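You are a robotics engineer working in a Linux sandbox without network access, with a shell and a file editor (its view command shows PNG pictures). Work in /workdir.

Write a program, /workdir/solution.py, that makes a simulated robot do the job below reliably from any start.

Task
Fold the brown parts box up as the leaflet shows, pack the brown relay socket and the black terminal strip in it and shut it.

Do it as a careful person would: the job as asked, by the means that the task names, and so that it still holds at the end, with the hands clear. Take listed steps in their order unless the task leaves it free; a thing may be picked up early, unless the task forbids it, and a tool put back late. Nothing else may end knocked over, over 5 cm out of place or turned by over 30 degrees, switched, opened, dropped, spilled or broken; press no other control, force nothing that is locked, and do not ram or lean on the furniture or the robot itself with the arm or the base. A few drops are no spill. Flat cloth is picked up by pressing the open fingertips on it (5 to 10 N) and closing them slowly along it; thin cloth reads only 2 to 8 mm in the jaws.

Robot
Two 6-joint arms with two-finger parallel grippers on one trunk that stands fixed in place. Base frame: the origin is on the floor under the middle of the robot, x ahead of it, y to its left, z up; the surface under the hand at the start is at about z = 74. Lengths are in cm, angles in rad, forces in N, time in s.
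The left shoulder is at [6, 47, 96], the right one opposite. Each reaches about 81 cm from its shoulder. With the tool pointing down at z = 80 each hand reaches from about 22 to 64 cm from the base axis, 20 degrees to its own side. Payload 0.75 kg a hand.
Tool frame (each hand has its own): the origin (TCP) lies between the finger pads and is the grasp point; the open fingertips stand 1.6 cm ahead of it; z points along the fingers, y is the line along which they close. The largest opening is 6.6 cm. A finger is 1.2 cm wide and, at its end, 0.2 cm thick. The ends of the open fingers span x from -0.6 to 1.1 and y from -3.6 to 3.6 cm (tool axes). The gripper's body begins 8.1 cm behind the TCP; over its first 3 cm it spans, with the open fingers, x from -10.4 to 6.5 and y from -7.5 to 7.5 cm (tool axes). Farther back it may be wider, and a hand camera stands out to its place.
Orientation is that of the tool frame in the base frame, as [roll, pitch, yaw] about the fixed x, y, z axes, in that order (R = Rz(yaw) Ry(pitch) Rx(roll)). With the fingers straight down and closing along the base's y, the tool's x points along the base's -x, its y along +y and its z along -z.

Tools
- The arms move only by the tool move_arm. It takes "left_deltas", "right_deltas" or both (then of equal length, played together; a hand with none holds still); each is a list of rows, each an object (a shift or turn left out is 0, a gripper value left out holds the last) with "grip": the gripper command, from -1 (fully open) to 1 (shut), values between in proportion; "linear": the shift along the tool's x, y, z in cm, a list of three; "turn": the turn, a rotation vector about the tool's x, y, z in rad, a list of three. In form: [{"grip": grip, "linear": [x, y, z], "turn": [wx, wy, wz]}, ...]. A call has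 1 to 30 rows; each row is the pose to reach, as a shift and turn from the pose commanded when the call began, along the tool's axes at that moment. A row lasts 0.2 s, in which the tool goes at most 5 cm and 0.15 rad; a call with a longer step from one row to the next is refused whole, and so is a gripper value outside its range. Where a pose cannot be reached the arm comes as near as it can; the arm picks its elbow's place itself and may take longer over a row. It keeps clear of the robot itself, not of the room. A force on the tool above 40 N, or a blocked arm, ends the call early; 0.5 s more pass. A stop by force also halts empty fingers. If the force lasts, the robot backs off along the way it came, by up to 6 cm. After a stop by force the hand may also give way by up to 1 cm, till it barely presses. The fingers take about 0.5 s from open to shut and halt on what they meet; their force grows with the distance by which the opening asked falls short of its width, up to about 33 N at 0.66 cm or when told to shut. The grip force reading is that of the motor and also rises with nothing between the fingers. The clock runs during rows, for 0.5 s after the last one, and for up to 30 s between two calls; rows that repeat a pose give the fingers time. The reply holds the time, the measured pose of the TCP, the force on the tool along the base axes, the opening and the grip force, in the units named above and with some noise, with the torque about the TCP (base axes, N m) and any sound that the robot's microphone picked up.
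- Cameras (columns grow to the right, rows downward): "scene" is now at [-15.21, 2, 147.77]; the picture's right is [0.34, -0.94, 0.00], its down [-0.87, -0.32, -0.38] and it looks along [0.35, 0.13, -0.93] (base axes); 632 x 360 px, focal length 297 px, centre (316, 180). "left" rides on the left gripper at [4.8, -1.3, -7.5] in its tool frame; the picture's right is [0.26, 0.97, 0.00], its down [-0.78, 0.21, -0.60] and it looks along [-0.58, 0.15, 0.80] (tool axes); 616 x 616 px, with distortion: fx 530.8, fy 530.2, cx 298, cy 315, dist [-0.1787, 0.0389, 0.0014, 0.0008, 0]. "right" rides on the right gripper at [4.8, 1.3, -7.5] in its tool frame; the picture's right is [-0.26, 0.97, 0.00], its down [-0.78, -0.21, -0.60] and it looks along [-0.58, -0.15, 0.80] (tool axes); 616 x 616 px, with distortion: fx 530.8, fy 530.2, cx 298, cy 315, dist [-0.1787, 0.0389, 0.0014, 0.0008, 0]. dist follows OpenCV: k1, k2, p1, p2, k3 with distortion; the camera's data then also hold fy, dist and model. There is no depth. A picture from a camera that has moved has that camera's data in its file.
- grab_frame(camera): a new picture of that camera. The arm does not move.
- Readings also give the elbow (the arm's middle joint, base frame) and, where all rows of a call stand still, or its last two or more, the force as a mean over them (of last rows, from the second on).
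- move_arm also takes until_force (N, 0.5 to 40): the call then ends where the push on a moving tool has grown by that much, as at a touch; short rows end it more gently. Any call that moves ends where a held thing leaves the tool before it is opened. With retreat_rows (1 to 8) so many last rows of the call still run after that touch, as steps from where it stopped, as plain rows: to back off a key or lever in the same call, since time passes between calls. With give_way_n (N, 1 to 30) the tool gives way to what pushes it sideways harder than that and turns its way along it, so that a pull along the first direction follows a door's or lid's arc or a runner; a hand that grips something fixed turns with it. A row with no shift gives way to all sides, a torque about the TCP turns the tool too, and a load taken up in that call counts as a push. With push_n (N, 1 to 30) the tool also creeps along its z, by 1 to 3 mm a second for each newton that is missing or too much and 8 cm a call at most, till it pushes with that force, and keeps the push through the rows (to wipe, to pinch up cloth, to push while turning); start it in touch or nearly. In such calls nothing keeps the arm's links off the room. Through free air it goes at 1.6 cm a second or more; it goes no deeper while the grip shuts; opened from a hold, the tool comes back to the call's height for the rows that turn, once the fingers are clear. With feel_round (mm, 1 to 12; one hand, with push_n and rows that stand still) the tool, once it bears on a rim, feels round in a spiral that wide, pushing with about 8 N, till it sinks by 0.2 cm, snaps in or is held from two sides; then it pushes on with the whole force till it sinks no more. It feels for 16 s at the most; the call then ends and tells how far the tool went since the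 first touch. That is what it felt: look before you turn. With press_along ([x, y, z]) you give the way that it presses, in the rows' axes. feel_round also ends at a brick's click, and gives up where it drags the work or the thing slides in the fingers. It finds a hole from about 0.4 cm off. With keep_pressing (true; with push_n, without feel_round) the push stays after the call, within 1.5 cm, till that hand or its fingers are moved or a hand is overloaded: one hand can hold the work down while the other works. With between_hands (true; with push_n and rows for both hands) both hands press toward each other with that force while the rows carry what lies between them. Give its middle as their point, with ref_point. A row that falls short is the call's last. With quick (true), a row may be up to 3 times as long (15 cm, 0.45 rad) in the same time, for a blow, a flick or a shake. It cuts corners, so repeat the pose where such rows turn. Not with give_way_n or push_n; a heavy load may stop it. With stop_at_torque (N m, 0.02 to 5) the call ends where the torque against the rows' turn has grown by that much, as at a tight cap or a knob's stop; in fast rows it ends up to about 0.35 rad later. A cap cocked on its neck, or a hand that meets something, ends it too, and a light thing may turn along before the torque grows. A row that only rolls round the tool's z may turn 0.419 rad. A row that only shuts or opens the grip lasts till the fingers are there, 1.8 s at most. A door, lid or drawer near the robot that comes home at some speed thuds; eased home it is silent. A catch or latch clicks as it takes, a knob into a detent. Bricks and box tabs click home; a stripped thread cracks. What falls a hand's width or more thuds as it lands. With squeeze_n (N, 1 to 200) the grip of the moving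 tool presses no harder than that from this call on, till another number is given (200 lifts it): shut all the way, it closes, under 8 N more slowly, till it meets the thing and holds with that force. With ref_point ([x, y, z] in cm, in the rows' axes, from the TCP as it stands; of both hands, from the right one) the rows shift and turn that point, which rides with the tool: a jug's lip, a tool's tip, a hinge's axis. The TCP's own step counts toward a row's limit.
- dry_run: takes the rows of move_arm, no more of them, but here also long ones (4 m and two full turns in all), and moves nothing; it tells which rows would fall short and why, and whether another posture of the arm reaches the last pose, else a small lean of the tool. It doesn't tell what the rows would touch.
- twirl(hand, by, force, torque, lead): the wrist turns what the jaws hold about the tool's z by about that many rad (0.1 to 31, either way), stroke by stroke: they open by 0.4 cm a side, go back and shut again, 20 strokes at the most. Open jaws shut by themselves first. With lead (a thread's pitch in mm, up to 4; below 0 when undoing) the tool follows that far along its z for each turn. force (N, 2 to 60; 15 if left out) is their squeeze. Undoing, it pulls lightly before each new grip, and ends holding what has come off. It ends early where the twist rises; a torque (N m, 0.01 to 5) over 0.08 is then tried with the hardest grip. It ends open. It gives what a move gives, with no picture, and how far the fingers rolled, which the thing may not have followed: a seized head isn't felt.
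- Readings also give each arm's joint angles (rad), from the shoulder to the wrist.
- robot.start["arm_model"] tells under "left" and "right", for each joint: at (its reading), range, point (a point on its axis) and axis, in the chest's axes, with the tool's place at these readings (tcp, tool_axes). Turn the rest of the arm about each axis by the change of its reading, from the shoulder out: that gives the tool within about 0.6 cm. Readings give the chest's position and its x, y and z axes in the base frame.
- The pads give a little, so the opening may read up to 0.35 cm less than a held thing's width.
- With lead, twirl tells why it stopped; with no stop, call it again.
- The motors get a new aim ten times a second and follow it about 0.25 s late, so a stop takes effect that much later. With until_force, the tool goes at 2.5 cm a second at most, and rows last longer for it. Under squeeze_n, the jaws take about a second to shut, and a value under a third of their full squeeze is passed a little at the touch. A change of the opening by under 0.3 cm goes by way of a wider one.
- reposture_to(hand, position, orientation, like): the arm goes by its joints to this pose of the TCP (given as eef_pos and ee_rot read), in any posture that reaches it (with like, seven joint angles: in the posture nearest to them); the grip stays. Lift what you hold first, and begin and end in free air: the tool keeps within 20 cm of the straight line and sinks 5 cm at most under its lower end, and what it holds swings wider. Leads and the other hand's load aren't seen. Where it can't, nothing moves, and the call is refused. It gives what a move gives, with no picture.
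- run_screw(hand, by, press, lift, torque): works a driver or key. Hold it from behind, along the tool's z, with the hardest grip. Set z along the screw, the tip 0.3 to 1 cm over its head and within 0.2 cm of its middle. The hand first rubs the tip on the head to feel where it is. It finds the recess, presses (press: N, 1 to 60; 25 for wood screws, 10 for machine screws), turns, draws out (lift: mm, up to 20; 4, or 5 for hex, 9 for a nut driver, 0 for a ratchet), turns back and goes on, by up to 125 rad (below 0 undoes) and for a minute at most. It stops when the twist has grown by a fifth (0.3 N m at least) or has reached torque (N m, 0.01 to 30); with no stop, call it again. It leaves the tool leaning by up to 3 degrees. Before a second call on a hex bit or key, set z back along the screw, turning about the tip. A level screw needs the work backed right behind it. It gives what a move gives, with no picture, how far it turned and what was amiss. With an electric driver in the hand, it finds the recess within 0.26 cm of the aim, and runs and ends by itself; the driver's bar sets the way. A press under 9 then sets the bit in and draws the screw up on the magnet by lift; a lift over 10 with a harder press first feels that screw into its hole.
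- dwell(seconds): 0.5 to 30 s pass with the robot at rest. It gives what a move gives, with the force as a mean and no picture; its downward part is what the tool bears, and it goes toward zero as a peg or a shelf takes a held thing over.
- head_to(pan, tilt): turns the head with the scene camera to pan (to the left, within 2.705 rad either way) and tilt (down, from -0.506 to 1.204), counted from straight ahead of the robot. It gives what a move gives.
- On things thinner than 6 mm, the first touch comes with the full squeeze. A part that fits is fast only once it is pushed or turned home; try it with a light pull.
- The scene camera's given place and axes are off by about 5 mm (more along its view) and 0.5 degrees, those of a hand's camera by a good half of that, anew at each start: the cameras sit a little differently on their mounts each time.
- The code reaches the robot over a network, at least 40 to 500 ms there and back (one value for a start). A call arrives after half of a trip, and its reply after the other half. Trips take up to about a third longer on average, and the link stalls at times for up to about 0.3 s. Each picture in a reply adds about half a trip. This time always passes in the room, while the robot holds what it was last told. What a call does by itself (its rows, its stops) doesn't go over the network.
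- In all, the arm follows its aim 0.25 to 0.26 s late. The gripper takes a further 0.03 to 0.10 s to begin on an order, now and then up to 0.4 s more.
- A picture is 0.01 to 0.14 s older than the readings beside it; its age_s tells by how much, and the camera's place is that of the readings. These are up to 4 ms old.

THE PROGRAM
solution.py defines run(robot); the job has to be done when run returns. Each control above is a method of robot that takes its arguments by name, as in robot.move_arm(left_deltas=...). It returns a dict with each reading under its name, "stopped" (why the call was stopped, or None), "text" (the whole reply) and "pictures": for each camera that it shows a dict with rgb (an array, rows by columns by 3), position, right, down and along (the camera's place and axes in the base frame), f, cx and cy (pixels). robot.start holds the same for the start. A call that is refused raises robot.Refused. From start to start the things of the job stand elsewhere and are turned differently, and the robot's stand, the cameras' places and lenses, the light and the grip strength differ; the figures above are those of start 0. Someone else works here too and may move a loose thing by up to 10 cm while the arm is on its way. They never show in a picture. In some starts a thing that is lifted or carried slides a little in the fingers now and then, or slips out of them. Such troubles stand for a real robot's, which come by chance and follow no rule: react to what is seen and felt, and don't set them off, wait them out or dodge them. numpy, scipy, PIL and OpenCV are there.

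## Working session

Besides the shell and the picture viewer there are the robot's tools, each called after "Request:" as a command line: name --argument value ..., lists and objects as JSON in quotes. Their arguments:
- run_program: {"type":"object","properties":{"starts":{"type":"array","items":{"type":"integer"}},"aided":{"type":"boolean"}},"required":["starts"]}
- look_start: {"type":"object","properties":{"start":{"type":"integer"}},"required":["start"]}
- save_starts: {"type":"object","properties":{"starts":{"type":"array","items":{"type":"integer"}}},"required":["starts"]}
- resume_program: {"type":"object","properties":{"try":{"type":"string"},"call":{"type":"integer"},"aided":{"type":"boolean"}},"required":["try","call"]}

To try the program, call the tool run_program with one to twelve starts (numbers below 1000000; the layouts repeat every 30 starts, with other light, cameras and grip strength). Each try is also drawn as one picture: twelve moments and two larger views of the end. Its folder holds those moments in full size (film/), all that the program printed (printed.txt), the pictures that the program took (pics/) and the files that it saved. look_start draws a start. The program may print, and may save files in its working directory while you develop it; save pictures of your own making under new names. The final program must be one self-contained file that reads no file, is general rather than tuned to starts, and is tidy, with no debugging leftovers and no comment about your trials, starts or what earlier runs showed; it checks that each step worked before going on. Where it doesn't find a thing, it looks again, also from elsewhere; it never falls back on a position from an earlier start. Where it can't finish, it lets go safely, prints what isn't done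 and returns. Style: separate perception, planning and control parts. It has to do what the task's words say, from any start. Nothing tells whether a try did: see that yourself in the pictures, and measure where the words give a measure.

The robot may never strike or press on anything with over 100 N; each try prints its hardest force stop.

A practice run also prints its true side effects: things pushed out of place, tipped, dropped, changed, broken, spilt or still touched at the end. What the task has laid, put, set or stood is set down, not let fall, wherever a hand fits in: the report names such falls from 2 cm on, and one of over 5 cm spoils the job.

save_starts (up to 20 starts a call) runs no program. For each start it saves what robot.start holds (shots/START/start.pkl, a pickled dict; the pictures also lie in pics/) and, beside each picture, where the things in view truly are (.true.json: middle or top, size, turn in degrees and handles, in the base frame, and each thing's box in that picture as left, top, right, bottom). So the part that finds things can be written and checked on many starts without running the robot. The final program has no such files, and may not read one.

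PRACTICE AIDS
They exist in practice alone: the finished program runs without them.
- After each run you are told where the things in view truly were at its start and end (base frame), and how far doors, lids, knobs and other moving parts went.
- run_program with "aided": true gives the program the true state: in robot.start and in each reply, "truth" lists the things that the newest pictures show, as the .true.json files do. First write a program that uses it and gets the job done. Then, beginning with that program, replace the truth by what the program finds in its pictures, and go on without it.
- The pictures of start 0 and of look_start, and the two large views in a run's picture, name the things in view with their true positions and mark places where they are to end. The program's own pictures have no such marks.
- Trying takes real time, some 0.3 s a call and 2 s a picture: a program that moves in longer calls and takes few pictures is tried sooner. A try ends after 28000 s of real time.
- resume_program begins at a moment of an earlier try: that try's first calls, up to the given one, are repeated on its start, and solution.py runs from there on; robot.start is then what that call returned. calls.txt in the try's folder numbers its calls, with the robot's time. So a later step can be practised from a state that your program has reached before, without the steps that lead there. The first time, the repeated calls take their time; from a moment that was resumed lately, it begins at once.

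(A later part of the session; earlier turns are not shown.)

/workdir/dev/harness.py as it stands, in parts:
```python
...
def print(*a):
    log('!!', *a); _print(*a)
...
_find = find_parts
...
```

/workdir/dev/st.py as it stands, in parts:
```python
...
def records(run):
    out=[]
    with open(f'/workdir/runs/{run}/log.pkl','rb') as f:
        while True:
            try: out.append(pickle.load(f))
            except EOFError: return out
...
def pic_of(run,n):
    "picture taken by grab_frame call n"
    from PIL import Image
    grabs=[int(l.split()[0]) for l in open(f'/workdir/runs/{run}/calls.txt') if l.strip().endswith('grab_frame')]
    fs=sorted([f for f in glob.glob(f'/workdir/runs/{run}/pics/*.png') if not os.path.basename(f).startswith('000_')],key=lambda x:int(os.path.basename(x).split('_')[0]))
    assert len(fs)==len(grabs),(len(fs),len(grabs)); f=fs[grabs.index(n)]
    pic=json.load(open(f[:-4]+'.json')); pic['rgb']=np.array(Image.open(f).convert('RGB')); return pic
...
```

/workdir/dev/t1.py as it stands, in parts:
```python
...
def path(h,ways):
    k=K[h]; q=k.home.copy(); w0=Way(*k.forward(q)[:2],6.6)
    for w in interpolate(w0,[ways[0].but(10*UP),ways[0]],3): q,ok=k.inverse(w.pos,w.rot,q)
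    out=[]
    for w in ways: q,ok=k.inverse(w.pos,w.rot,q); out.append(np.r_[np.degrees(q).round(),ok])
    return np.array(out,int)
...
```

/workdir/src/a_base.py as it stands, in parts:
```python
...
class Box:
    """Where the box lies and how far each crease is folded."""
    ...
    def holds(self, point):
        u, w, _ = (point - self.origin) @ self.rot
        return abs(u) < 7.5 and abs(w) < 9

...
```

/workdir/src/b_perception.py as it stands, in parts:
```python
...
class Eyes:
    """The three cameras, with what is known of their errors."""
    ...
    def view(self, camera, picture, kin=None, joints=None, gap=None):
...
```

```bash
cd /workdir && cat dev/harness.py; cat dev/mk.py
```

```text
# ---------------- development harness (not part of the final program) ----------------
import pickle, base64, io, sys
np.set_printoptions(precision=2, suppress=True, linewidth=200)
FAKE = False; RESUME = None; LAST = 99; LOG = []; QUIET = True
TN = {'right side': ('side', 1), 'left side': ('side', -1), 'right front ear': ('ear', 1, 1), 'left front ear': ('ear', -1, 1),
      'right back ear': ('ear', 1, -1), 'left back ear': ('ear', -1, -1), 'front wall': 'front', 'wall top': 'top', 'inner wall': 'inner',
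      'back wall': 'back', 'lid': 'lid', 'right lid wing': ('wing', 1), 'left lid wing': ('wing', -1), 'lid flap': 'flap'}
def short(k):
    return k[:2] if isinstance(k, str) else k[0][0] + 'NF'[k[1] < 0] + ('fb'[k[2] < 0] if len(k) > 2 else '')
def log(*a):
    with open('log.txt', 'a') as f: f.write(' '.join(map(str, a)) + '\n')
_print = print
def print(*a):
    log('!!', *a); _print(*a)
def where():
    f = sys._getframe(); names = []
    while f:
        if f.f_code.co_name in vars(Job) and f.f_code.co_name not in ('work', 'look', 'observe', '__init__') and isinstance(f.f_locals.get('self'), Job): names.append(f'{f.f_code.co_name}')
        f = f.f_back
    return '<'.join(names[:2])
class Spy:
    def __init__(s, robot):
        s.r = robot; s.start = robot.start; s.n = 0; s.T = {}; s.Refused = robot.Refused; s.t = 0; s.take(robot.start); s.fresh = {}
    def take(s, r):
        t = r.get('truth'); t = t['things'] if isinstance(t, dict) else t or []
        s.fresh = {x['name']: x for x in t}; s.T.update(s.fresh)
    def __getattr__(s, name):
        f = getattr(s.r, name)
        def call(**kw):
            try: r = f(**kw)
            except s.Refused as e: log('REFUSED', name, e); raise
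            s.n += 1; s.t = r.get('t', s.t)
            if name == 'grab_frame': s.take(r)
            else:
                s.last = r
                extra = [l for l in r['text'].split('\n') if l and not l.startswith(('t:', 'left_', 'right_', 'chest', 'head', 'truth')) and 'joints allow' not in l]
                extra = [l for l in extra if 'stops so far' not in l or 'stopped' in l]
                if extra and name in ('move_arm', 'reposture_to') or 'heard' in r['text']: log(f'  >>[{s.n}]', where(), ' | '.join(extra)[:250])
            return r
        return call
    def true_box(s):
        if 'brown parts box' not in s.T: return None
        t = s.T['brown parts box']; b = Box(t['centre'][0], t['centre'][1], wrap(t['yaw'] - 90))
        for n, x in s.T.items():
            if n[16:] in TN: b.folds[TN[n[16:]]] = x['now']
        return b
def state(b): return (b.x, b.y, b.heading, b.folds) if b else None
def tell(job, tag, keys=()):
    spy = job.body.robot; t = spy.true_box(); b = job.box
    if b is None: return
    if t is None: return log(f'#{spy.n} t{spy.t:.0f} {tag} ({b.x:.1f},{b.y:.1f},{b.heading:.0f})', ' '.join(f'{short(k)}={b.folds[k]:.0f}' for k in keys))
    keys = list(dict.fromkeys([*keys, *[k for k in b.folds if abs(b.folds[k] - t.folds[k]) > 8]])); tilt = spy.T['brown parts box']['tilt']
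    log(f'#{spy.n} t{spy.t:.0f} {tag} ({t.x:.1f}{b.x - t.x:+.2f},{t.y:.1f}{b.y - t.y:+.2f},{t.heading:.0f}{wrap(b.heading - t.heading):+.1f}' + (f',tilt{tilt}' if tilt else '') + ')',
        ' '.join(f'{short(k)}{t.folds[k]:.0f}{b.folds[k] - t.folds[k]:+.0f}' for k in keys))
_observe, _look, _play = Job.observe, Job.look, Body.play
def observe(self, *doubts, hand=None):
    if FAKE: return
    before = state(self.box)
    try: _observe(self, *doubts, hand=hand)
    finally:
        tell(self, where() + ('+' + hand.name[0] if hand else ''), [k for d in doubts for k in d])
        keep(dict(kind='observe', n=self.body.robot.n, where=where(), before=before, after=state(self.box), doubts=doubts, hand=hand and hand.name))
def keep(item):
    with open('log.pkl', 'ab') as f: pickle.dump(item, f)
def look(self, camera):
    v = _look(self, camera); spy = self.body.robot
    keep(dict(kind='look', n=spy.n, where=where(), cam=camera, joints=v.joints, gap=v.kin and getattr(self.body, camera).read('finger_gap'), errors=self.eyes.errors, gains=self.eyes.gains,
              box=state(self.box), true=state(spy.true_box()), T={k: x for k, x in spy.T.items() if not k.startswith('brown parts box ')}))
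    return v
def play(self, rows, **options):
    try: _play(self, rows, **options)
    finally:
        if not FAKE:
            for arm in rows:
                m = arm.measured()
                with open('moves.txt', 'a') as f: f.write(f"{self.robot.n} {where()} {arm.name[0]} tip{m.tip().round(1)} e{(m.pos - arm.way.pos).round(2)} r{np.degrees(log_rot(m.rot @ arm.way.rot.T)).round(1)} F{arm.read('wrist_force')} g{m.gap} f{arm.read('finger_force')}\n")
Job.observe, Job.look, Body.play = observe, look, play
_find = find_parts
def find_parts(view, *a):
    ps = _find(view, *a); T = JOB.body.robot.T; out = []
    for p in ps:
        k = min([k for k in T if 'socket' in k or 'strip' in k], key=lambda k: np.linalg.norm(p.foot[:2] - T[k]['centre'][:2]), default=None)
        d = p.foot[:2] - T[k]['centre'][:2] if k else np.array([99, 99])
        out.append(f"{k[6:9]}{d.round(1)}h{wrap(p.heading - T[k]['yaw'], 90):.0f}z{p.foot[2]:.0f}s{p.size.round(1)}" if np.linalg.norm(d) < 3 else f'?{p.foot.round(0)}')
    log(f'  parts#{JOB.body.robot.n}', view.camera, *out)
    return ps
_there = is_there
def is_there(view, part):
    spots = np.reshape(np.meshgrid(*[np.linspace(-0.25, 0.25, 7) * size for size in part.size], [1.0]), (3, -1)).T
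    rgb = view.colours(view.project(spots @ turn(UP, part.heading).T + part.foot)); rgb = rgb[rgb[:, 0] >= 0]
    log(f'  there#{JOB.body.robot.n}', len(rgb), np.mean((yellowness(rgb) < 0.11) & ~is_table(rgb)).round(2)); return _there(view, part)
def dump_state(job):
    class P(pickle.Pickler):
        def reducer_override(s, o):
            if isinstance(o, type) and globals().get(o.__name__) is o and o.__module__ == Box.__module__: return eval, (o.__name__,)
            return NotImplemented
    f = io.BytesIO(); P(f).dump(job); return f.getvalue()
def save_state(job, index, what):
    spy = job.body.robot; job.body.robot = None; rd = job.body.reading
    job.body.reading = {k: v for k, v in rd.items() if k not in ('pictures', 'truth')}
    st = dump_state(job); job.body.robot = spy; job.body.reading = rd
    if not FAKE: pickle.dump((st, index, spy.n, spy.T), open(f'state_{index}.pkl', 'wb'))
    log(f'== {index} {what} call {spy.n} t{spy.t:.0f}')
def load_state(robot):
    class U(pickle.Unpickler):
        def find_class(s, m, n):
            return (lambda name: globals()[name]) if n == 'eval' else super().find_class(m, n)
    st, index, n, T = pickle.loads(base64.b64decode(RESUME))
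    job = U(io.BytesIO(st)).load(); spy = Spy(robot); spy.T = T; spy.n = n; spy.last = job.body.reading; job.body.robot = spy
    return job, index
def run(robot):
    global JOB
    JOB, first = load_state(robot) if RESUME else (Job(Spy(robot)), 0)
    steps = JOB.steps()
    for index, step in list(enumerate(steps))[first:]:
        save_state(JOB, index, step[0])
        if index > LAST: return
        try: JOB.work(*step)
        except Trouble:
            JOB.withdraw(); print('Not done from', index, step[0]); return
        if index == 1 and not FAKE:
            for c, e in JOB.eyes.errors.items(): log('  ', c, e[:3], np.degrees(e[3:6]), np.degrees(e[6:]))
            tell(JOB, 'calibrated'); log('  ', vars(JOB.places))
    print('DONE')
# build solution.py: mk.py [final] [last=N] [resume=RUN:step] [extra.py]
import sys,glob,base64,pickle
A=sys.argv[1:]; fs=sorted(glob.glob('/workdir/src/*.py'))+([] if 'final' in A else ['/workdir/dev/harness.py'])+[a for a in A if a.endswith('.py')]
s=''.join(open(f).read() for f in fs)
for a in A:
    if a.startswith('last='): s+=f'\nLAST={a[5:]}\n'
    if a.startswith('resume='):
        run,stage=a[7:].split(':'); d=glob.glob(f'/workdir/runs/{run}*')[0]; raw=open(f'{d}/state_{stage}.pkl','rb').read()
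        s+=f'\nRESUME={base64.b64encode(raw)!r}\n'; print('resume',d.split('/')[-1],'call',pickle.loads(raw)[2])
open('/workdir/solution.py','w').write(s); compile(s,'solution.py','exec')
```

```bash
cd /workdir && sed -n 1,24p runs/066_start34/moves.txt | cut -c1-200; sed -n 1,24p runs/066_start34/calls.txt | cut -c1-200; cat runs/066_start34/printed.txt
```

```text
4 survey l tip[25.8 44.9 98.4] e[ 0.05 -0.09 -0.05] r[ 0.   0.2 -0.2] F[1.5, -1.0, 1.3] g6.58 f0.0
4 survey r tip[ 25.8 -46.9  98.4] e[ 0.08  0.07 -0.04] r[-0.1 -0.1  0. ] F[2.7, 1.6, 1.8] g6.6 f0.2
6 drag<bring l tip[35.9  0.9 81.1] e[-0.21 -0.1  -0.2 ] r[-0.  -0.1 -0.4] F[-4.2, 5.9, 0.5] g0.92 f0.1
6 drag<bring r tip[ 25.3 -29.9  81.1] e[-0.15 -0.22 -0.2 ] r[-0.2  0.4  0.3] F[-0.9, 0.5, 1.6] g0.98 f0.0
8 drag<bring l tip[35.8  0.9 76.1] e[-0.29 -0.06 -0.21] r[ 0.1  0.2 -0.4] F[0.4, -0.5, 1.9] g0.92 f0.0
9 drag<bring l tip[35.6  1.3 74.3] e[-0.45  0.29 -0.79] r[ 0.9  0.6 -0.4] F[0.2, -0.9, 5.3] g0.92 f0.0
10 drag<bring l tip[35.7  1.3 74.3] e[-0.44  0.28 -0.01] r[ 0.9  0.5 -0.4] F[-2.9, 5.2, 18.8] g0.92 f0.1
11 drag<bring r tip[ 25.3 -29.9  76.2] e[-0.15 -0.2  -0.14] r[-0.1  0.3  0.3] F[0.1, -0.1, 1.1] g0.98 f0.0
12 drag<bring r tip[ 25.1 -30.1  74.8] e[-0.33 -0.37 -0.34] r[-0.4  0.5  0.3] F[2.3, 1.1, -1.4] g0.98 f0.1
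13 drag<bring r tip[ 24.9 -30.2  74.4] e[-0.52 -0.46 -0.36] r[-0.7  0.8  0.6] F[-0.2, -0.8, 4.5] g0.98 f0.0
14 drag<bring r tip[ 24.9 -30.2  74.4] e[-0.52 -0.46 -0.03] r[-0.8  0.7  0.6] F[-2.5, -3.8, 22.1] g0.95 f0.1
17 drag<bring l tip[35.8  1.  74.3] e[-0.    0.04  0.03] r[ 0.1  0.  -0. ] F[0.0, 1.1, 0.2] g0.92 f0.0
17 drag<bring r tip[ 25.7 -30.4  74.4] e[-0.02 -0.   -0.  ] r[-0.1  0.1 -0. ] F[-1.2, -0.5, 0.6] g1.06 f0.1
18 withdraw r tip[ 25.7 -30.5  74.4] e[ 0.01 -0.05  0.01] r[-0.1  0.1 -0.1] F[-1.0, -1.7, -0.2] g2.23 f0.0
19 back_off<withdraw r tip[ 22.8 -32.9  87.9] e[ 0.04 -0.05 -0.07] r[ 0.2 -0.   0.1] F[1.4, 0.7, -0.4] g2.26 f0.1
20 withdraw r tip[ 25.7 -46.8  98.4] e[-0.03  0.16 -0.  ] r[ 0.   0.1 -0.1] F[0.0, -0.4, -2.1] g6.56 f0.1
21 withdraw l tip[35.8  1.  74.4] e[0.   0.01 0.08] r[ 0. -0. -0.] F[-1.9, 1.2, -0.8] g2.11 f0.0
22 back_off<withdraw l tip[31.3  7.9 87.9] e[-0.03  0.02 -0.08] r[ 0.1 -0.2 -0.2] F[3.5, -3.9, -1.3] g2.11 f0.0
23 withdraw l tip[25.7 44.9 98.4] e[ 0.   -0.13 -0.03] r[ 0.2  0.3 -0.2] F[2.7, -0.3, 1.0] g6.55 f0.1
25 drag<bring l tip[36.1  0.9 81.4] e[-0.12 -0.19  0.08] r[ 0.  -0.2 -0.5] F[-4.5, 5.8, -0.1] g0.91 f0.0
25 drag<bring r tip[ 25.6 -29.7  81.1] e[-0.27  0.05 -0.25] r[-0.3  0.2 -0.2] F[0.9, -0.4, 0.3] g1.05 f0.0
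27 drag<bring l tip[36.2  0.9 76.3] e[-0.09 -0.16  0.01] r[ 0.3 -0.1 -0.5] F[0.9, -0.9, 1.7] g0.91 f0.1
28 drag<bring l tip[35.9  1.3 74.3] e[-0.33  0.23 -0.81] r[ 0.8  0.3 -0.5] F[4.3, -4.7, 8.8] g0.91 f0.0
29 drag<bring l tip[35.9  1.3 74.3] e[-0.31  0.21 -0.02] r[ 1.   0.4 -0.5] F[-5.7, 8.9, 19.6] g0.91 f0.0
1 0.9 s reposture_to
2 1.8 s reposture_to
3 3.1 s head_to
4 6.5 s move_arm
5 6.6 s grab_frame
6 11.9 s move_arm
7 12.1 s grab_frame
8 13.3 s move_arm
9 15.2 s move_arm
10 16.1 s move_arm
11 17.3 s move_arm
12 19.2 s move_arm
13 20.1 s move_arm
14 21.0 s move_arm
15 22.5 s move_arm
16 23.9 s reposture_to
17 24.8 s reposture_to
18 25.8 s move_arm
19 27.6 s move_arm
20 29.7 s move_arm
21 30.8 s move_arm
22 32.7 s move_arm
23 36.3 s move_arm
24 36.4 s grab_frame
lining the blank up: a move ended early: stopped in row 4 (right hand): the force on the tool passed its limit at 40 N (the readings are from after the stop); the commanded pose is now the measured one
DONE
```

```bash
cd /workdir && sed -n '/== 14/,$p' runs/066_start41/log.txt | cut -c1-220; awk '/shut|lower_lid|tuck_flap|press_lid/' runs/066_start41/moves.txt | cut -c1-200 | head -70
```

```text
== 14 shutting the lid call 342 t702
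#343 t702 shut (35.7+0.01,-9.5-0.02,90-0.8) ba29+0 li29-1 fl54+3
#345 t706 confirm<hold_wall (35.7-0.01,-9.5-0.06,90-0.7) 
#352 t722 confirm<shut (35.9+0.06,-9.5+0.04,90-0.3) 
#357 t732 lower_lid<shut (35.9+0.03,-9.5+0.01,90+0.3) ba90+1 li59-1 fl53-1
#362 t740 tuck_flap<shut (36.2-0.02,-8.3-0.05,91-0.5) ba90+2 li61-2 fl109-9
#364 t742 tuck_flap<shut (36.2-0.00,-8.2-0.13,91-0.5) ba90+2 li61-1 fl109-9
#366 t744 tuck_flap<shut (36.2+0.01,-8.2-0.11,91-0.3) ba90+2 li61-1 fl108-8
#368 t746 tuck_flap<shut (36.2-0.00,-8.2-0.12,91-0.3) ba90+2 li61-1 fl108-8
#370 t748 tuck_flap<shut (36.2+0.00,-8.2-0.09,91-0.1) ba90+2 li62-1
!! shutting the lid: the flap does not go in
#377 t759 review (36.0+0.02,-10.0-0.04,91-0.1) ba44-0 li37+1 fl63-1
#378 t759 shut (36.0+0.03,-10.0-0.04,91-0.0) ba44-1 li37+2 fl63-3
#380 t766 confirm<hold_wall (36.0+0.02,-10.0+0.01,91-0.0) 
#387 t782 confirm<shut (36.3+0.04,-9.9+0.00,92+0.1) 
#392 t792 lower_lid<shut (36.3+0.04,-9.9+0.02,92+0.2) ba90+0 li60+0 fl63-1
#397 t800 tuck_flap<shut (36.4-0.02,-9.3-0.09,93-0.0) ba86+2 li79-1 fl63+37
#408 t836 press_lid<shut (36.3+0.04,-9.4-0.08,93-0.3) ba88+2 li95-9 fl63+16
!! DONE
344 hold_wall<shut l tip[32.7 -2.4 85.6] e[-0.08  0.06 -0.37] r[ 0.3  0.1 -0.1] F[3.4, -3.5, -4.0] g0.0 f25.0
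346 hold_wall<shut l tip[32.6 -2.9 80.7] e[-0.13 -0.02  0.12] r[-0.1  0.3 -0.1] F[-2.4, 2.8, 1.6] g0.0 f24.9
347 hold_wall<shut l tip[32.6 -3.  79.7] e[-0.15 -0.06 -0.18] r[ 0.7 -0.5 -0.7] F[-1.4, 1.8, 14.9] g0.0 f24.6
348 hold_wall<shut l tip[32.6 -3.  79.7] e[-0.15 -0.11 -0.03] r[ 0.6 -0.7 -0.8] F[-3.7, 5.2, 21.5] g0.0 f24.9
350 shut r tip[41.8 -6.6 96.2] e[-0.26  0.05  0.01] r[ 0.2 -0.1  0.4] F[0.5, 0.2, -1.5] g0.0 f25.8
351 shut r tip[ 25.8 -47.1  98.3] e[ 0.09 -0.08 -0.12] r[0.  0.1 0.3] F[2.6, 0.7, 0.9] g6.6 f0.1
353 lower_lid<shut r tip[ 35.5 -24.6  80.4] e[-0.38  0.13 -0.19] r[-0.2  0.4  0.2] F[-0.9, 0.4, 2.0] g0.49 f0.1
354 lower_lid<shut r tip[ 36.1 -16.4  80.8] e[ 0.18 -0.26 -0.08] r[ 0.2  0.2 -0.3] F[-1.0, -3.1, -2.3] g6.25 f0.3
355 lower_lid<shut r tip[ 36.1 -15.1  80.1] e[ 0.12 -0.14 -0.09] r[ 0.2  0.2 -0.3] F[-0.5, -2.7, -1.5] g6.26 f0.1
356 lower_lid<shut r tip[ 36.  -15.1  80.2] e[ 0.1  -0.09  0.  ] r[-0.  -0.2  0.1] F[0.6, -1.6, -2.2] g6.26 f0.1
358 tuck_flap<shut l tip[35.7  1.1 82.3] e[-0.13  0.16 -0.  ] r[-0.2  0.4  0.2] F[-2.7, 3.4, -0.1] g0.0 f24.6
359 tuck_flap<shut l tip[35.8 -3.  80. ] e[-0.06  0.17 -0.19] r[-0.2  0.4  0.4] F[-3.5, 8.3, -0.9] g0.0 f24.5
359 tuck_flap<shut r tip[ 36.  -14.9  80.5] e[0.04 0.07 0.3 ] r[ 0.1 -0.2  0. ] F[-2.3, -5.1, 5.5] g6.29 f0.1
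360 tuck_flap<shut l tip[36.1 -2.5 79.7] e[ 0.19  0.33 -0.48] r[0.3 0.4 0.3] F[4.1, -1.7, -6.0] g0.0 f24.8
360 tuck_flap<shut r tip[ 36.3 -14.4  80.5] e[0.33 0.12 0.98] r[ 1.2 -0.5 -0.4] F[-4.3, -8.6, 15.5] g6.6 f0.6
361 tuck_flap<shut r tip[ 36.3 -14.4  80.5] e[0.36 0.11 1.05] r[ 0.9 -0.9 -0. ] F[-4.0, -6.4, 19.8] g6.6 f0.4
363 tuck_flap<shut r tip[ 36.4 -14.4  80.6] e[0.39 0.16 1.06] r[ 0.5 -1.1  0.3] F[-3.3, -5.2, 21.3] g6.6 f0.4
365 tuck_flap<shut r tip[ 36.4 -14.4  80.5] e[0.4  0.16 1.05] r[ 0.5 -1.3  0.4] F[-1.3, -3.8, 22.5] g6.6 f0.4
367 tuck_flap<shut r tip[ 36.4 -14.4  80.5] e[0.4  0.16 1.04] r[ 0.5 -1.3  0.4] F[-2.8, -3.6, 24.6] g6.6 f0.4
369 tuck_flap<shut r tip[ 36.4 -14.4  80.5] e[0.41 0.17 1.03] r[ 0.4 -1.4  0.4] F[-3.6, -5.3, 26.6] g6.6 f0.4
379 hold_wall<shut l tip[32.7 -3.2 85.9] e[-0.23 -0.1  -0.1 ] r[ 0.2 -0.  -0.1] F[-2.2, 2.2, 1.4] g0.01 f22.2
381 hold_wall<shut l tip[32.9 -3.5 80.5] e[-0.03 -0.07 -0.09] r[0.3 0.1 0. ] F[-2.1, 3.4, 2.8] g0.01 f22.6
382 hold_wall<shut l tip[32.8 -3.5 79.7] e[-0.14 -0.12 -0.16] r[ 0.8 -0.4 -0.5] F[0.4, -0.7, 15.2] g0.01 f22.7
383 hold_wall<shut l tip[32.8 -3.6 79.7] e[-0.1  -0.22 -0.04] r[ 0.4 -0.9 -0.6] F[-2.0, 2.4, 19.6] g0.01 f22.5
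385 shut r tip[42.3 -6.8 96.3] e[0.02 0.05 0.1 ] r[-0.1 -0.1  0.2] F[0.2, 0.6, -2.7] g0.0 f23.1
386 shut r tip[ 25.7 -47.1  98.3] e[ 0.01 -0.06 -0.07] r[ 0.   0.1 -0.1] F[2.5, 1.3, 1.6] g6.57 f0.0
388 lower_lid<shut r tip[ 36.7 -22.5  82.2] e[-0.12 -0.01 -0.25] r[-0.1  0.4  0.1] F[-2.4, 0.4, 1.9] g0.41 f0.1
389 lower_lid<shut r tip[ 36.7 -16.3  80.7] e[ 0.13 -0.12  0.01] r[ 0.1  0.1 -0.3] F[0.9, -1.9, -2.8] g6.31 f0.1
390 lower_lid<shut r tip[ 36.6 -15.5  80.1] e[ 0.03 -0.13 -0.09] r[ 0.1 -0.2 -0.3] F[-0.1, -1.3, -0.7] g6.3 f0.2
391 lower_lid<shut r tip[ 36.6 -15.5  80.2] e[ 0.05 -0.05  0.05] r[-0.2  0.3  0. ] F[-0.6, -1.3, -1.4] g6.29 f0.0
393 tuck_flap<shut l tip[36.   0.5 82.2] e[ 0.06 -0.05 -0.03] r[-0.2  0.2  0.3] F[-3.2, 3.9, 0.6] g0.01 f22.5
394 tuck_flap<shut l tip[36.1 -3.6 80.4] e[-0.03 -0.09  0.14] r[-0.2  0.3  0.4] F[-4.3, 6.6, 0.7] g0.01 f22.8
394 tuck_flap<shut r tip[ 36.6 -15.2  80.4] e[0.05 0.2  0.26] r[-0.  -0.1  0.5] F[0.0, -2.6, 0.9] g6.28 f0.0
395 tuck_flap<shut l tip[35.8 -3.4 79.8] e[-0.22 -0.14 -0.37] r[-0.   0.7  0.2] F[2.8, -1.6, -5.2] g0.01 f23.1
395 tuck_flap<shut r tip[ 36.7 -14.9  79.9] e[0.14 0.04 0.38] r[ 0.5 -0.2 -0.1] F[-2.8, -5.6, 6.9] g6.61 f0.1
396 tuck_flap<shut r tip[ 36.7 -15.1  79.6] e[ 0.17 -0.22  0.07] r[-0.4 -0.3  0.2] F[-1.9, -3.9, 6.1] g6.61 f0.3
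398 press_lid<shut l tip[35.9  1.8 82.7] e[ 0.09  0.22 -0.29] r[0.3 0.1 0. ] F[3.2, -3.2, -3.1] g0.01 f23.0
398 press_lid<shut r tip[ 36.7 -15.1  79.4] e[ 0.14 -0.23 -0.02] r[-0.5 -0.4  0.1] F[-0.8, -2.0, 4.2] g6.61 f0.1
399 press_lid<shut r tip[ 36.5 -15.1  78.6] e[ 0.02 -0.26 -0.31] r[-0.6  0.4  0.2] F[-2.5, -4.2, 6.5] g6.32 f0.7
400 press_lid<shut l tip[36.1 -4.8 80.8] e[-0.02  0.12 -0.05] r[-0.   0.2 -0.4] F[-2.2, 3.3, 1.2] g0.01 f23.0
401 press_lid<shut l tip[36.2 -4.7 79.4] e[ 0.03  0.2  -0.51] r[ 0.9  0.  -0.2] F[1.0, -1.7, 9.5] g0.01 f22.8
402 press_lid<shut l tip[36.2 -4.8 79.4] e[ 0.08  0.05 -0.  ] r[ 0.3 -0.4 -0.3] F[-3.7, 7.1, 18.6] g0.01 f21.9
404 press_lid<shut r tip[ 36.5 -16.8  84.7] e[-0.1  -0.17  0.13] r[-0.   0.1 -0.3] F[2.9, 2.8, -0.7] g6.18 f0.1
405 withdraw_gently<press_lid l tip[35.9 -5.  88.3] e[-0.21 -0.09 -0.11] r[ 0.1  0.1 -0.2] F[0.2, 0.5, -2.6] g0.01 f23.0
406 withdraw_gently<press_lid l tip[25.8 44.9 98.6] e[ 0.12 -0.07  0.17] r[ 0.   0.1 -0. ] F[3.1, 0.3, 0.5] g6.58 f0.1
406 withdraw_gently<press_lid r tip[ 25.9 -47.1  98.2] e[ 0.16 -0.11 -0.18] r[0.  0.2 0.2] F[1.5, 0.7, 0.4] g6.6 f0.1
```

```bash
cd /workdir && for d in runs/066_* runs/063_*; do echo "== $d"; sed -n '/== 12/,/== 14/p' $d/log.txt | grep "parts#\|there#\|!!" | cut -c1-220; done | head -150
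```

```text
== runs/066_start31
  parts#272 scene ter[ 0.3 -0.6]h-0z75s[3.  2.2] rel[ 0.2 -0.6]h-3z75s[4.2 3.4]
  parts#274 left ter[ 0.2 -0.3]h-1z75s[4.6 3.2]
  there#278 49 0.0
!! packing a part: the part has been moved
  parts#287 scene ter[ 0.5 -0.6]h0z75s[2.4 2.3] rel[ 0.2 -0.6]h-3z75s[4.1 3.4]
  parts#289 left ter[ 0.2 -0.5]h-1z75s[4.7 3. ]
  there#293 49 0.84
  parts#307 scene ter[-0.6 -0.3]h-3z75s[3.1 2.2] rel[ 0.2 -0.7]h-3z75s[4.1 3.3]
  parts#309 left rel[ 0.3 -0.5]h-2z75s[5.  4.8]
  there#311 49 0.98
== runs/066_start34
  parts#300 scene rel[-0.1 -0.1]h4z75s[5.  3.6] ter[ 0.2 -0.2]h-0z75s[3.5 2.7]
  parts#302 left ter[ 0.2 -0. ]h-0z75s[4.9 3. ]
  there#307 49 1.0
  parts#319 scene rel[-0.1 -0.1]h3z75s[5.  3.5] ter[-0.1  0.2]h-2z75s[4. 2.]
  parts#321 left rel[ 0.2 -0. ]h1z75s[5.1 4.7]
  there#325 49 0.9
== runs/066_start41
  parts#307 scene ter[-0.2 -0.2]h0z75s[3.2 2.3] rel[-0.4 -0.1]h-2z75s[4.4 3.5]
  parts#309 left ter[ 0.3 -0.2]h1z75s[4.8 3.2] rel[-1.  -0.1]h1z75s[4.8 2.1]
  there#314 49 1.0
  parts#327 scene ter[-0.6  0.2]h-0z75s[3.4 2.2] rel[-0.4 -0.1]h-1z75s[4.4 3.4]
  parts#329 left rel[ 0.3 -0.2]h1z75s[5.1 4.8]
  there#332 49 1.0
== runs/066_start43
  parts#296 scene ter[ 0.5 -0.2]h0z75s[3.5 2.4] rel[0.5 0.1]h-0z75s[4.9 3.6] ?[ 85. -10.  75.]
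  parts#298 left rel[0.4 0.1]h1z75s[5.2 4.6]
  there#301 49 0.94
  parts#316 scene rel[0.  0.1]h0z75s[5.1 3.9] ter[ 0.5 -0.1]h0z75s[3.4 2.5] ?[ 86. -10.  75.]
  parts#318 left ter[ 0.3 -0. ]h-0z75s[4.9 3.1]
  there#321 49 1.0
== runs/066_start44
  parts#315 scene rel[-0.2  0. ]h1z75s[4.9 3.9] ter[-0.1  0.3]h2z75s[3.7 2.7]
  parts#317 left rel[-0.6  0.1]h-0z75s[5.1 4.8]
  there#319 49 0.94
  parts#332 scene rel[-0.5  0.1]h2z75s[5.3 3.7] ter[-0.2  0.4]h1z75s[3.4 2.6]
  parts#334 left ter[-0.4  0.4]h0z75s[4.8 3.1]
  there#337 49 1.0
== runs/066_start47
  parts#315 scene ter[ 0.1 -0.6]h-3z75s[2.9 2.6] rel[ 0.  -0.6]h-2z75s[4.7 3.2]
  parts#317 left ter[ 0.1 -0.4]h1z75s[4.8 3.1]
  there#321 49 1.0
  parts#335 scene ter[-0.9 -0.6]h0z75s[3.  2.3] rel[ 0.1 -0.6]h-1z75s[4.6 3.2]
  parts#337 left rel[ 0.3 -0.4]h0z75s[5.2 4.7]
  there#339 49 1.0
== runs/066_start48
  parts#305 scene rel[-0.6  0. ]h2z75s[5. 4.] ter[-0.5  0.1]h4z75s[4.8 3. ]
  parts#307 left rel[-0.3  0. ]h0z75s[5.1 4.9]
  there#312 49 1.0
  parts#326 scene rel[-0.5  0.1]h-2z75s[5.3 3.8] ter[-0.5  0.1]h4z75s[4.8 3. ]
  parts#328 left ter[-0.2  0.1]h1z75s[4.7 3.2]
  there#333 49 1.0
== runs/066_start53
  parts#312 scene rel[ 0.1 -0.2]h-1z75s[5.5 4.6] ter[0.5 0.2]h0z75s[4.2 3.3]
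  parts#314 left rel[ 0.3 -0. ]h-2z75s[5.2 4.5] ter[ 0.  -1.1]h-4z75s[3.  2.6]
  there#319 49 0.37
!! packing a part: the part has been moved
  parts#328 scene rel[ 0.2 -0.1]h-2z75s[5.6 4.8] ter[0.5 0.1]h0z75s[4.2 3.3]
  parts#330 left ter[ 0.3 -0.1]h-2z75s[4.5 3.3] rel[ 0.4 -0.1]h-0z75s[5.2 4.5]
  there#334 49 0.76
  parts#349 scene rel[-0.2 -0. ]h3z75s[5.1 3.8] ter[0.5 0.2]h0z75s[4.2 3.3]
  parts#351 left ter[ 0.4 -0.1]h-1z75s[4.8 3.2]
  there#355 49 1.0
== runs/066_start54
  parts#271 scene rel[ 0.7 -0.2]h1z75s[4.9 2.9] ter[ 0.8 -0. ]h-7z75s[2.4 2.3] ?[85. -7. 75.]
  parts#273 left rel[ 0.9 -0. ]h-0z75s[5.3 4.6]
  there#277 49 0.88
  parts#291 scene rel[0.1 0. ]h0z75s[4.8 3.7] ter[ 0.8 -0. ]h-7z75s[2.4 2.3] ?[85. -7. 75.]
  parts#293 left ter[0.7 0. ]h0z75s[4.8 3.3]
  there#298 49 1.0
== runs/066_start56
  parts#294 scene ?[26. 49. 75.] rel[-0.8  0. ]h4z75s[4.8 3.2] ter[-0.7  0.3]h4z75s[3.  1.9] ?[ 85. -17.  75.]
  parts#296 left rel[-0.4 -0.1]h2z75s[5.  4.6] ter[-0.2  0. ]h5z75s[4.3 2.6]
  there#301 49 0.96
  parts#317 scene ?[26. 49. 75.] rel[-0.9  0. ]h-2z75s[5.3 3.7] ter[-0.7  0.3]h5z75s[3.  1.9] ?[ 85. -17.  75.]
  parts#319 left ter[-0.3 -0. ]h4z75s[4.4 2.6] ?[73.  6. 74.]
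  there#324 49 1.0
== runs/066_start57
  parts#334 scene rel[-0.5 -0.3]h0z75s[4.7 3.8] ter[-0.2  0.3]h3z75s[2.4 2. ]
  parts#336 left rel[-0.1  0.1]h-0z75s[5.2 4.9]
  there#340 49 0.96
  parts#355 scene rel[-0.4  0.1]h-2z75s[5.  3.8] ter[-0.2  0.3]h3z75s[2.3 2. ]
  parts#357 left ter[-0.3  0.2]h0z75s[4.8 3.4]
  there#361 49 1.0
== runs/066_start59
  parts#273 scene rel[-0.  -0.3]h-2z75s[5.4 4.5] ter[ 0.3 -0.1]h-1z75s[4.9 2.9]
  parts#275 left ter[ 0.4 -0. ]h0z75s[4.9 2.9]
  there#280 49 0.96
  parts#293 scene rel[-0.  -0.3]h-3z75s[5.4 4.5] ter[-0.2 -0.1]h-2z75s[4.5 2.8]
  parts#295 left rel[ 0.3 -0. ]h-0z75s[5.1 4.6]
  there#299 49 1.0
== runs/063_start32
  parts#277 scene rel[ 0.1 -0.1]h1z75s[4.9 3.6] ter[0.  0.1]h-2z75s[2.5 2.3]
  parts#279 left rel[0.4 0.2]h-1z75s[5.1 4.7]
  there#284 49 0.98
  parts#296 scene rel[-0.1  0.2]h1z75s[4.4 4. ] ter[0.  0.1]h-2z75s[2.6 2.4]
  parts#298 left ter[0.2 0.3]h-1z75s[4.7 3.3]
  there#300 49 0.96
== runs/063_start34
  parts#276 scene rel[-0.2 -0.2]h1z75s[5.1 3.5] ter[0.1 0.2]h1z75s[3.1 2.1] ?[ 74. -32.  75.]
  parts#278 left ter[0.2 0.1]h0z75s[4.8 2.9]
  there#283 49 1.0
  parts#296 scene rel[-0.2 -0.2]h2z75s[5.  3.6] ter[-0.3 -0.1]h1z75s[3.2 2. ]
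  parts#298 left rel[0.  0.1]h1z75s[5.2 4.7]
  there#302 49 0.9
== runs/063_start36
  parts#281 scene rel[ 0.5 -0.2]h-0z75s[4.5 3.1] ter[0.6 0. ]h0z75s[2.1 2. ] ?[ 65. -28.  75.] ?[ 84. -30.  75.]
  parts#283 left rel[ 0.5 -0.2]h1z75s[5.  4.4]
  there#286 49 0.96
  parts#298 scene rel[-0.1  0.1]h1z75s[4.4 3.7] ter[0.6 0. ]h-4z75s[2.1 2. ] ?[ 65. -28.  75.] ?[ 83. -30.  75.]
  parts#300 left ter[ 0.4 -0.1]h-2z75s[4.6 3.3] ?[59.  3. 74.]
  there#302 49 1.0
== runs/063_start37
  parts#281 scene ter[-0.6  0.2]h2z75s[4.4 2.9] rel[-0.9  0. ]h1z75s[5.1 4.5]
  parts#283 left ter[-0.3  0.2]h2z75s[4.9 3. ]
  there#286 49 1.0
  parts#301 scene ter[-1.  0.]h-1z75s[3.9 2.8] rel[-0.9  0. ]h1z75s[5.2 4.5]
  parts#303 left rel[-0.3  0.3]h1z75s[5.2 4.6]
  there#306 49 1.0
== runs/063_start39
  parts#291 scene rel[ 0.2 -0.1]h2z75s[5.2 3.4] ter[0.2 0.1]h-2z75s[3.5 2.3]
  parts#293 left ter[0.1 0. ]h-0z75s[4.9 3. ]
  there#295 49 1.0
  parts#308 scene ter[-0.3  0.2]h1z75s[3.9 2. ] rel[ 0.1 -0. ]h2z75s[5.2 3.4]
  parts#310 left rel[-0.1  0.1]h0z75s[5.2 4.7]
  there#314 49 0.94
== runs/063_start40
  parts#292 scene rel[-0.6 -0.1]h-3z75s[4.5 3.4]
  parts#294 left rel[-0.4 -0.1]h0z75s[5.1 4.9]
  there#299 49 0.9
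  parts#313 scene rel[-0.8  0.1]h3z75s[5.  3.4] ter[-0.5  0.3]h-0z75s[2.  1.8]
  parts#315 left ter[-0.3  0.1]h-0z75s[4.8 3.1]
  there#320 49 1.0
== runs/063_start41
  parts#292 scene ter[-0.3 -0.1]h1z75s[3.1 2.2] rel[-0.4 -0.2]h-0z75s[4.4 3.3]
  parts#294 left ter[ 0.4 -0.2]h1z75s[4.7 3.2] rel[-0.9 -0.1]h1z75s[4.8 2. ]
  there#299 49 1.0
  parts#313 scene ter[-0.5  0.1]h-1z75s[3.1 2.2] rel[-0.3 -0.2]h-0z75s[4.5 3.3]
  parts#315 left rel[ 0.4 -0.2]h1z75s[5.  4.9]
  there#317 49 0.98
== runs/063_start45
  parts#290 scene ter[0.7 0.1]h1z75s[4.6 2.7] rel[1.  0.3]h-4z75s[5.6 4. ]
  parts#292 left ter[ 0.7 -0.5]h-4z75s[3.4 3.2] rel[0.9 0.3]h-0z75s[5.2 4.6]
  there#296 49 0.96
  parts#308 scene ter[0.7 0.1]h1z75s[4.5 2.6] rel[0.5 0.3]h1z75s[5.4 4. ]
  parts#310 left ter[0.6 0.2]h0z75s[4.9 3.2]
  there#312 49 0.98
== runs/063_start47
  parts#303 scene ter[ 0.3 -0.9]h-4z75s[2.9 2. ] rel[ 0.1 -0.6]h-1z75s[4.7 3.3]
```

```bash
cd /workdir && cat dev/st.py; ls runs/066_start41/pics | tail -30; ls dev
```

```text
# load a saved job state offline:  from st import *; job=ls('051_start9',5)
import pickle,base64,io,sys,glob,json,os
import numpy as np
_src=''.join(open(f).read() for f in sorted(glob.glob('/workdir/src/*.py')))+open('/workdir/dev/harness.py').read()
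exec(_src,globals()); print=_print
def ls(run,i):
    global RESUME
    RESUME=base64.b64encode(open(f'/workdir/runs/{run}/state_{i}.pkl','rb').read())
    class R: start={}; Refused=Exception
    return load_state(R())[0]
def records(run):
    out=[]
    with open(f'/workdir/runs/{run}/log.pkl','rb') as f:
        while True:
            try: out.append(pickle.load(f))
            except EOFError: return out
def picture(run,n,cam):
    from PIL import Image
    f=glob.glob(f'/workdir/runs/{run}/pics/*{n:03d}_{cam}.png')[0]; j=json.load(open(f[:-4]+'.json')); return j,np.array(Image.open(f).convert('RGB'))
def view_of(run,rec,job):
    "rebuild the View of a 'look' record"
    from PIL import Image
    fs=sorted(glob.glob(f'/workdir/runs/{run}/pics/*_{rec["cam"]}.png'),key=lambda x:int(os.path.basename(x).split('_')[0]))
    ns=[r['n'] for r in records(run) if r['kind']=='look' and r['cam']==rec['cam']]; f=fs[1+ns.index(rec['n'])]
    pic=json.load(open(f[:-4]+'.json')); pic['rgb']=np.array(Image.open(f).convert('RGB'))
    e=Eyes(); e.errors=rec['errors']; e.gains=rec['gains']
    if rec['cam']=='scene': return e.view('scene',pic)
    return e.view(rec['cam'],pic,getattr(job,rec['cam']).nominal,rec['joints'],rec['gap'])
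def montage(ims,n=3,tags=None):
    ims=[np.ascontiguousarray(np.clip(i,0,255).astype(np.uint8)) for i in ims]
    for im,t in zip(ims,tags or []): cv2.putText(im,str(t),(4,16),0,0.5,(255,0,0),1)
    while len(ims)%n: ims.append(ims[0]*0)
    cv2.imwrite('/workdir/tmp/s.png',np.vstack([np.hstack(ims[i:i+n]) for i in range(0,len(ims),n)])[...,::-1])
def pic_of(run,n):
    "picture taken by grab_frame call n"
    from PIL import Image
    grabs=[int(l.split()[0]) for l in open(f'/workdir/runs/{run}/calls.txt') if l.strip().endswith('grab_frame')]
    fs=sorted([f for f in glob.glob(f'/workdir/runs/{run}/pics/*.png') if not os.path.basename(f).startswith('000_')],key=lambda x:int(os.path.basename(x).split('_')[0]))
    assert len(fs)==len(grabs),(len(fs),len(grabs)); f=fs[grabs.index(n)]
    pic=json.load(open(f[:-4]+'.json')); pic['rgb']=np.array(Image.open(f).convert('RGB')); return pic
def crop(run,n,point,hw=(45,60),k=5):
    pic=pic_of(run,n); c=View('scene',pic,np.ones(3,np.float32)).project(np.array([point],float))[0].astype(int)
    im=(255*(pic['rgb']/255.)**0.6)[c[1]-hw[0]:c[1]+hw[0],c[0]-hw[1]:c[0]+hw[1]]
    return cv2.resize(im,None,fx=k,fy=k,interpolation=cv2.INTER_CUBIC)
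374_scene.json
374_scene.png
381_scene.json
381_scene.png
386_scene.json
386_scene.png
391_scene.json
391_scene.png
393_scene.json
393_scene.png
395_scene.json
395_scene.png
397_scene.json
397_scene.png
399_scene.json
399_scene.png
406_scene.json
406_scene.png
407_scene.json
407_scene.png
409_scene.json
409_scene.png
416_scene.json
416_scene.png
421_scene.json
421_scene.png
426_scene.json
426_scene.png
437_scene.json
437_scene.png
a2.py
a3.py
a4.py
a5.py
cal1.py
cal2.py
cal3.py
dry.py
e1.py
e2.py
e3.py
e4.py
ed.py
fit0.py
fr1.py
harness.py
inject.py
kin.py
lay.py
lib0.py
lib1.py
mk.py
probe.py
pt.py
rep.py
show.py
st.py
t1.py
vis.py
wingx.py
wrap.py
x1.py
x1_ok050.py
x2.py
x3.py
x4.py
```

```bash
cd /workdir && cat > tmp/cnt.py <<'E'
import sys; sys.path.insert(0,'/workdir/dev')
from st import *
import st
for d in sorted(glob.glob('/workdir/runs/066_start*')+glob.glob('/workdir/runs/063_start*')+glob.glob('/workdir/runs/061_start*')):
    run=os.path.basename(d)
    R=[r for r in records(run) if r['kind']=='look' and r['cam']=='scene' and 'shut' in r['where']][:3]
    out=[]
    for r in R:
        e=Eyes(); e.errors=r['errors']; e.gains=r['gains']
        v=e.view('scene',pic_of(run,r['n'])); b=Box(*r['box'])
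        ps=st._find(v,(45,10),42,4)
        out.append(f"{r['where']}:{[tuple(((p.foot-b.origin)@b.rot)[:2].round(1).tolist()) for p in ps if b.holds(p.foot)]}")
    print(run,*out)
E
python3 tmp/cnt.py
```

```text
061_start30 shut:[(0.4, 3.3), (0.5, -2.9)] bring<shut:[(0.3, 3.4)] confirm<shut:[(0.4, 3.4), (0.5, -2.9)]
061_start31 shut:[(0.4, 3.8), (0.4, -2.8)] confirm<shut:[(0.4, 3.9), (0.5, -2.9)] shut:[]
061_start33 shut:[(0.4, 4.0), (0.1, -3.5)] confirm<shut:[(0.4, 3.9), (0.4, -3.5)] shut:[]
061_start36 shut:[(0.7, 3.8)] confirm<shut:[(0.7, 3.5), (1.3, -3.1)] shut:[]
061_start38 shut:[(0.6, 3.4), (0.8, -2.7)] confirm<shut:[(0.4, 3.1), (0.7, -2.7)] shut:[]
061_start41 shut:[(0.6, 3.2)] confirm<shut:[(0.5, 3.5), (1.1, -3.2)] shut:[]
061_start44 shut:[(0.6, 3.7), (0.6, -2.7)] confirm<shut:[(0.6, 3.7), (0.4, -2.6)] shut:[]
061_start46 shut:[(0.7, 4.1), (0.4, -3.1)] confirm<shut:[(0.7, 4.0), (0.5, -3.1)] shut:[]
061_start49 shut:[(0.3, 3.5), (1.0, -3.0)] confirm<shut:[(0.3, 3.4), (0.4, -3.4)] shut:[]
061_start51 shut:[(0.3, 3.7), (0.7, -2.5)] confirm<shut:[(0.4, 3.7), (0.8, -2.5)] shut:[]
061_start55 shut:[(0.4, 4.0)] confirm<shut:[(0.4, 3.8), (0.8, -3.2)] shut:[]
061_start58 shut:[(0.2, 3.8), (0.6, -3.3)] confirm<shut:[(0.2, 3.8), (0.8, -3.4)] shut:[]
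063_start32 shut:[(0.2, 3.9), (0.1, -3.1)] confirm<shut:[(0.3, 3.9), (0.3, -3.4)] lower_lid<shut:[]
063_start34 shut:[(0.5, 3.7), (0.7, -2.8)] confirm<shut:[(0.7, 3.5), (0.6, -2.9)] lower_lid<shut:[]
063_start36 shut:[(0.8, 3.7), (1.8, -3.2)] confirm<shut:[(0.7, 3.6), (1.3, -3.4)] lower_lid<shut:[]
063_start37 shut:[(0.9, 3.1), (1.0, -3.1)] confirm<shut:[(0.6, 3.6), (0.7, -2.6)] lower_lid<shut:[]
063_start39 shut:[(0.8, 3.3), (0.7, -3.0)] confirm<shut:[(0.9, 3.6), (0.8, -2.7)] lower_lid<shut:[]
063_start40 shut:[(0.6, 3.7), (1.0, -3.2)] confirm<shut:[(0.4, 3.6), (1.1, -3.6)] lower_lid<shut:[]
063_start41 shut:[(0.6, 3.6), (0.3, -2.8)] confirm<shut:[(0.7, 3.5), (0.5, -3.0)] lower_lid<shut:[]
063_start45 shut:[(0.3, 3.7), (0.3, -2.4)] confirm<shut:[(0.3, 3.4), (0.5, -3.0)] lower_lid<shut:[]
063_start47 shut:[(0.3, -0.1)] confirm<shut:[(0.5, 0.3)] shut:[(0.5, 0.3)]
063_start48 shut:[(0.4, 3.8), (0.6, -2.9)] confirm<shut:[(0.3, 3.4), (0.4, -3.1)] lower_lid<shut:[]
063_start50 shut:[(0.3, 3.8), (-0.1, -3.2)] confirm<shut:[(0.3, 3.7), (-0.2, -3.2)] lower_lid<shut:[]
063_start52 shut:[(0.1, 3.8), (0.7, -2.9)] confirm<shut:[(0.1, 3.8), (0.4, -3.1)] lower_lid<shut:[]
066_start31 shut:[(0.9, 3.9), (0.7, -2.8)] confirm<shut:[(0.7, 3.9), (0.7, -2.9)] fold_flap<shut:[(0.7, 4.1), (0.7, -2.6)]
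066_start34 shut:[(0.4, 3.5), (0.3, -3.0)] confirm<shut:[(0.3, 3.8), (0.2, -2.7)] lower_lid<shut:[]
066_start41 shut:[(0.8, 3.7), (0.4, -3.1)] confirm<shut:[(0.6, 3.7), (0.5, -3.1)] lower_lid<shut:[]
066_start43 shut:[(0.3, 3.8), (0.6, -2.8)] confirm<shut:[(0.3, 3.5), (0.5, -3.0)] fold_flap<shut:[(0.2, 4.1), (0.4, -2.7)]
066_start44 shut:[(0.7, 3.7), (0.5, -2.9)] confirm<shut:[(0.6, 3.7), (0.4, -2.5)] fold_flap<shut:[(0.7, 3.9), (0.6, -2.7)]
066_start47 shut:[(0.2, 3.7), (0.7, -2.5)] confirm<shut:[(-0.1, 4.2), (0.6, -2.4)] lower_lid<shut:[]
066_start48 shut:[(0.4, 3.5), (0.4, -3.2)] confirm<shut:[(0.5, 3.5), (0.4, -3.3)] lower_lid<shut:[]
066_start53 shut:[(0.3, 3.6), (0.6, -2.7)] confirm<shut:[(0.3, 3.6), (0.4, -2.7)] lower_lid<shut:[]
066_start54 shut:[(0.2, 3.6), (0.5, -2.9)] confirm<shut:[(0.0, 4.1), (0.4, -2.7)] lower_lid<shut:[]
066_start56 shut:[(0.7, 3.5), (0.7, -2.9)] confirm<shut:[(0.6, 3.5), (0.7, -3.2)] lower_lid<shut:[]
066_start57 shut:[(0.4, 3.8), (0.3, -2.8)] confirm<shut:[(0.4, 3.7), (0.0, -2.8)] lower_lid<shut:[]
066_start59 shut:[(0.4, 3.7), (0.6, -3.0)] confirm<shut:[(0.2, 3.9), (0.6, -3.0)] lower_lid<shut:[]
```

```bash
cd /workdir && diff -rq src old/src11b; ls runs | tail -3; cat dev/ed.py
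```

```text
066_start56
066_start57
066_start59
A,B,P,C,J=['/workdir/src/'+n for n in ('a_base.py','b_perception.py','c_planning.py','d_control.py','e_job.py')]
def sub(f,a,b):
    s=open(f).read(); assert s.count(a)==1,(f,a,s.count(a)); open(f,'w').write(s.replace(a,b))
def cut(f,a,z,b):
    "replace from the start of a up to (not including) z"
    s=open(f).read(); assert s.count(a)==1,(f,a,s.count(a)); i=s.index(a); j=s.index(z,i+len(a)); open(f,'w').write(s[:i]+b+s[j:])
```

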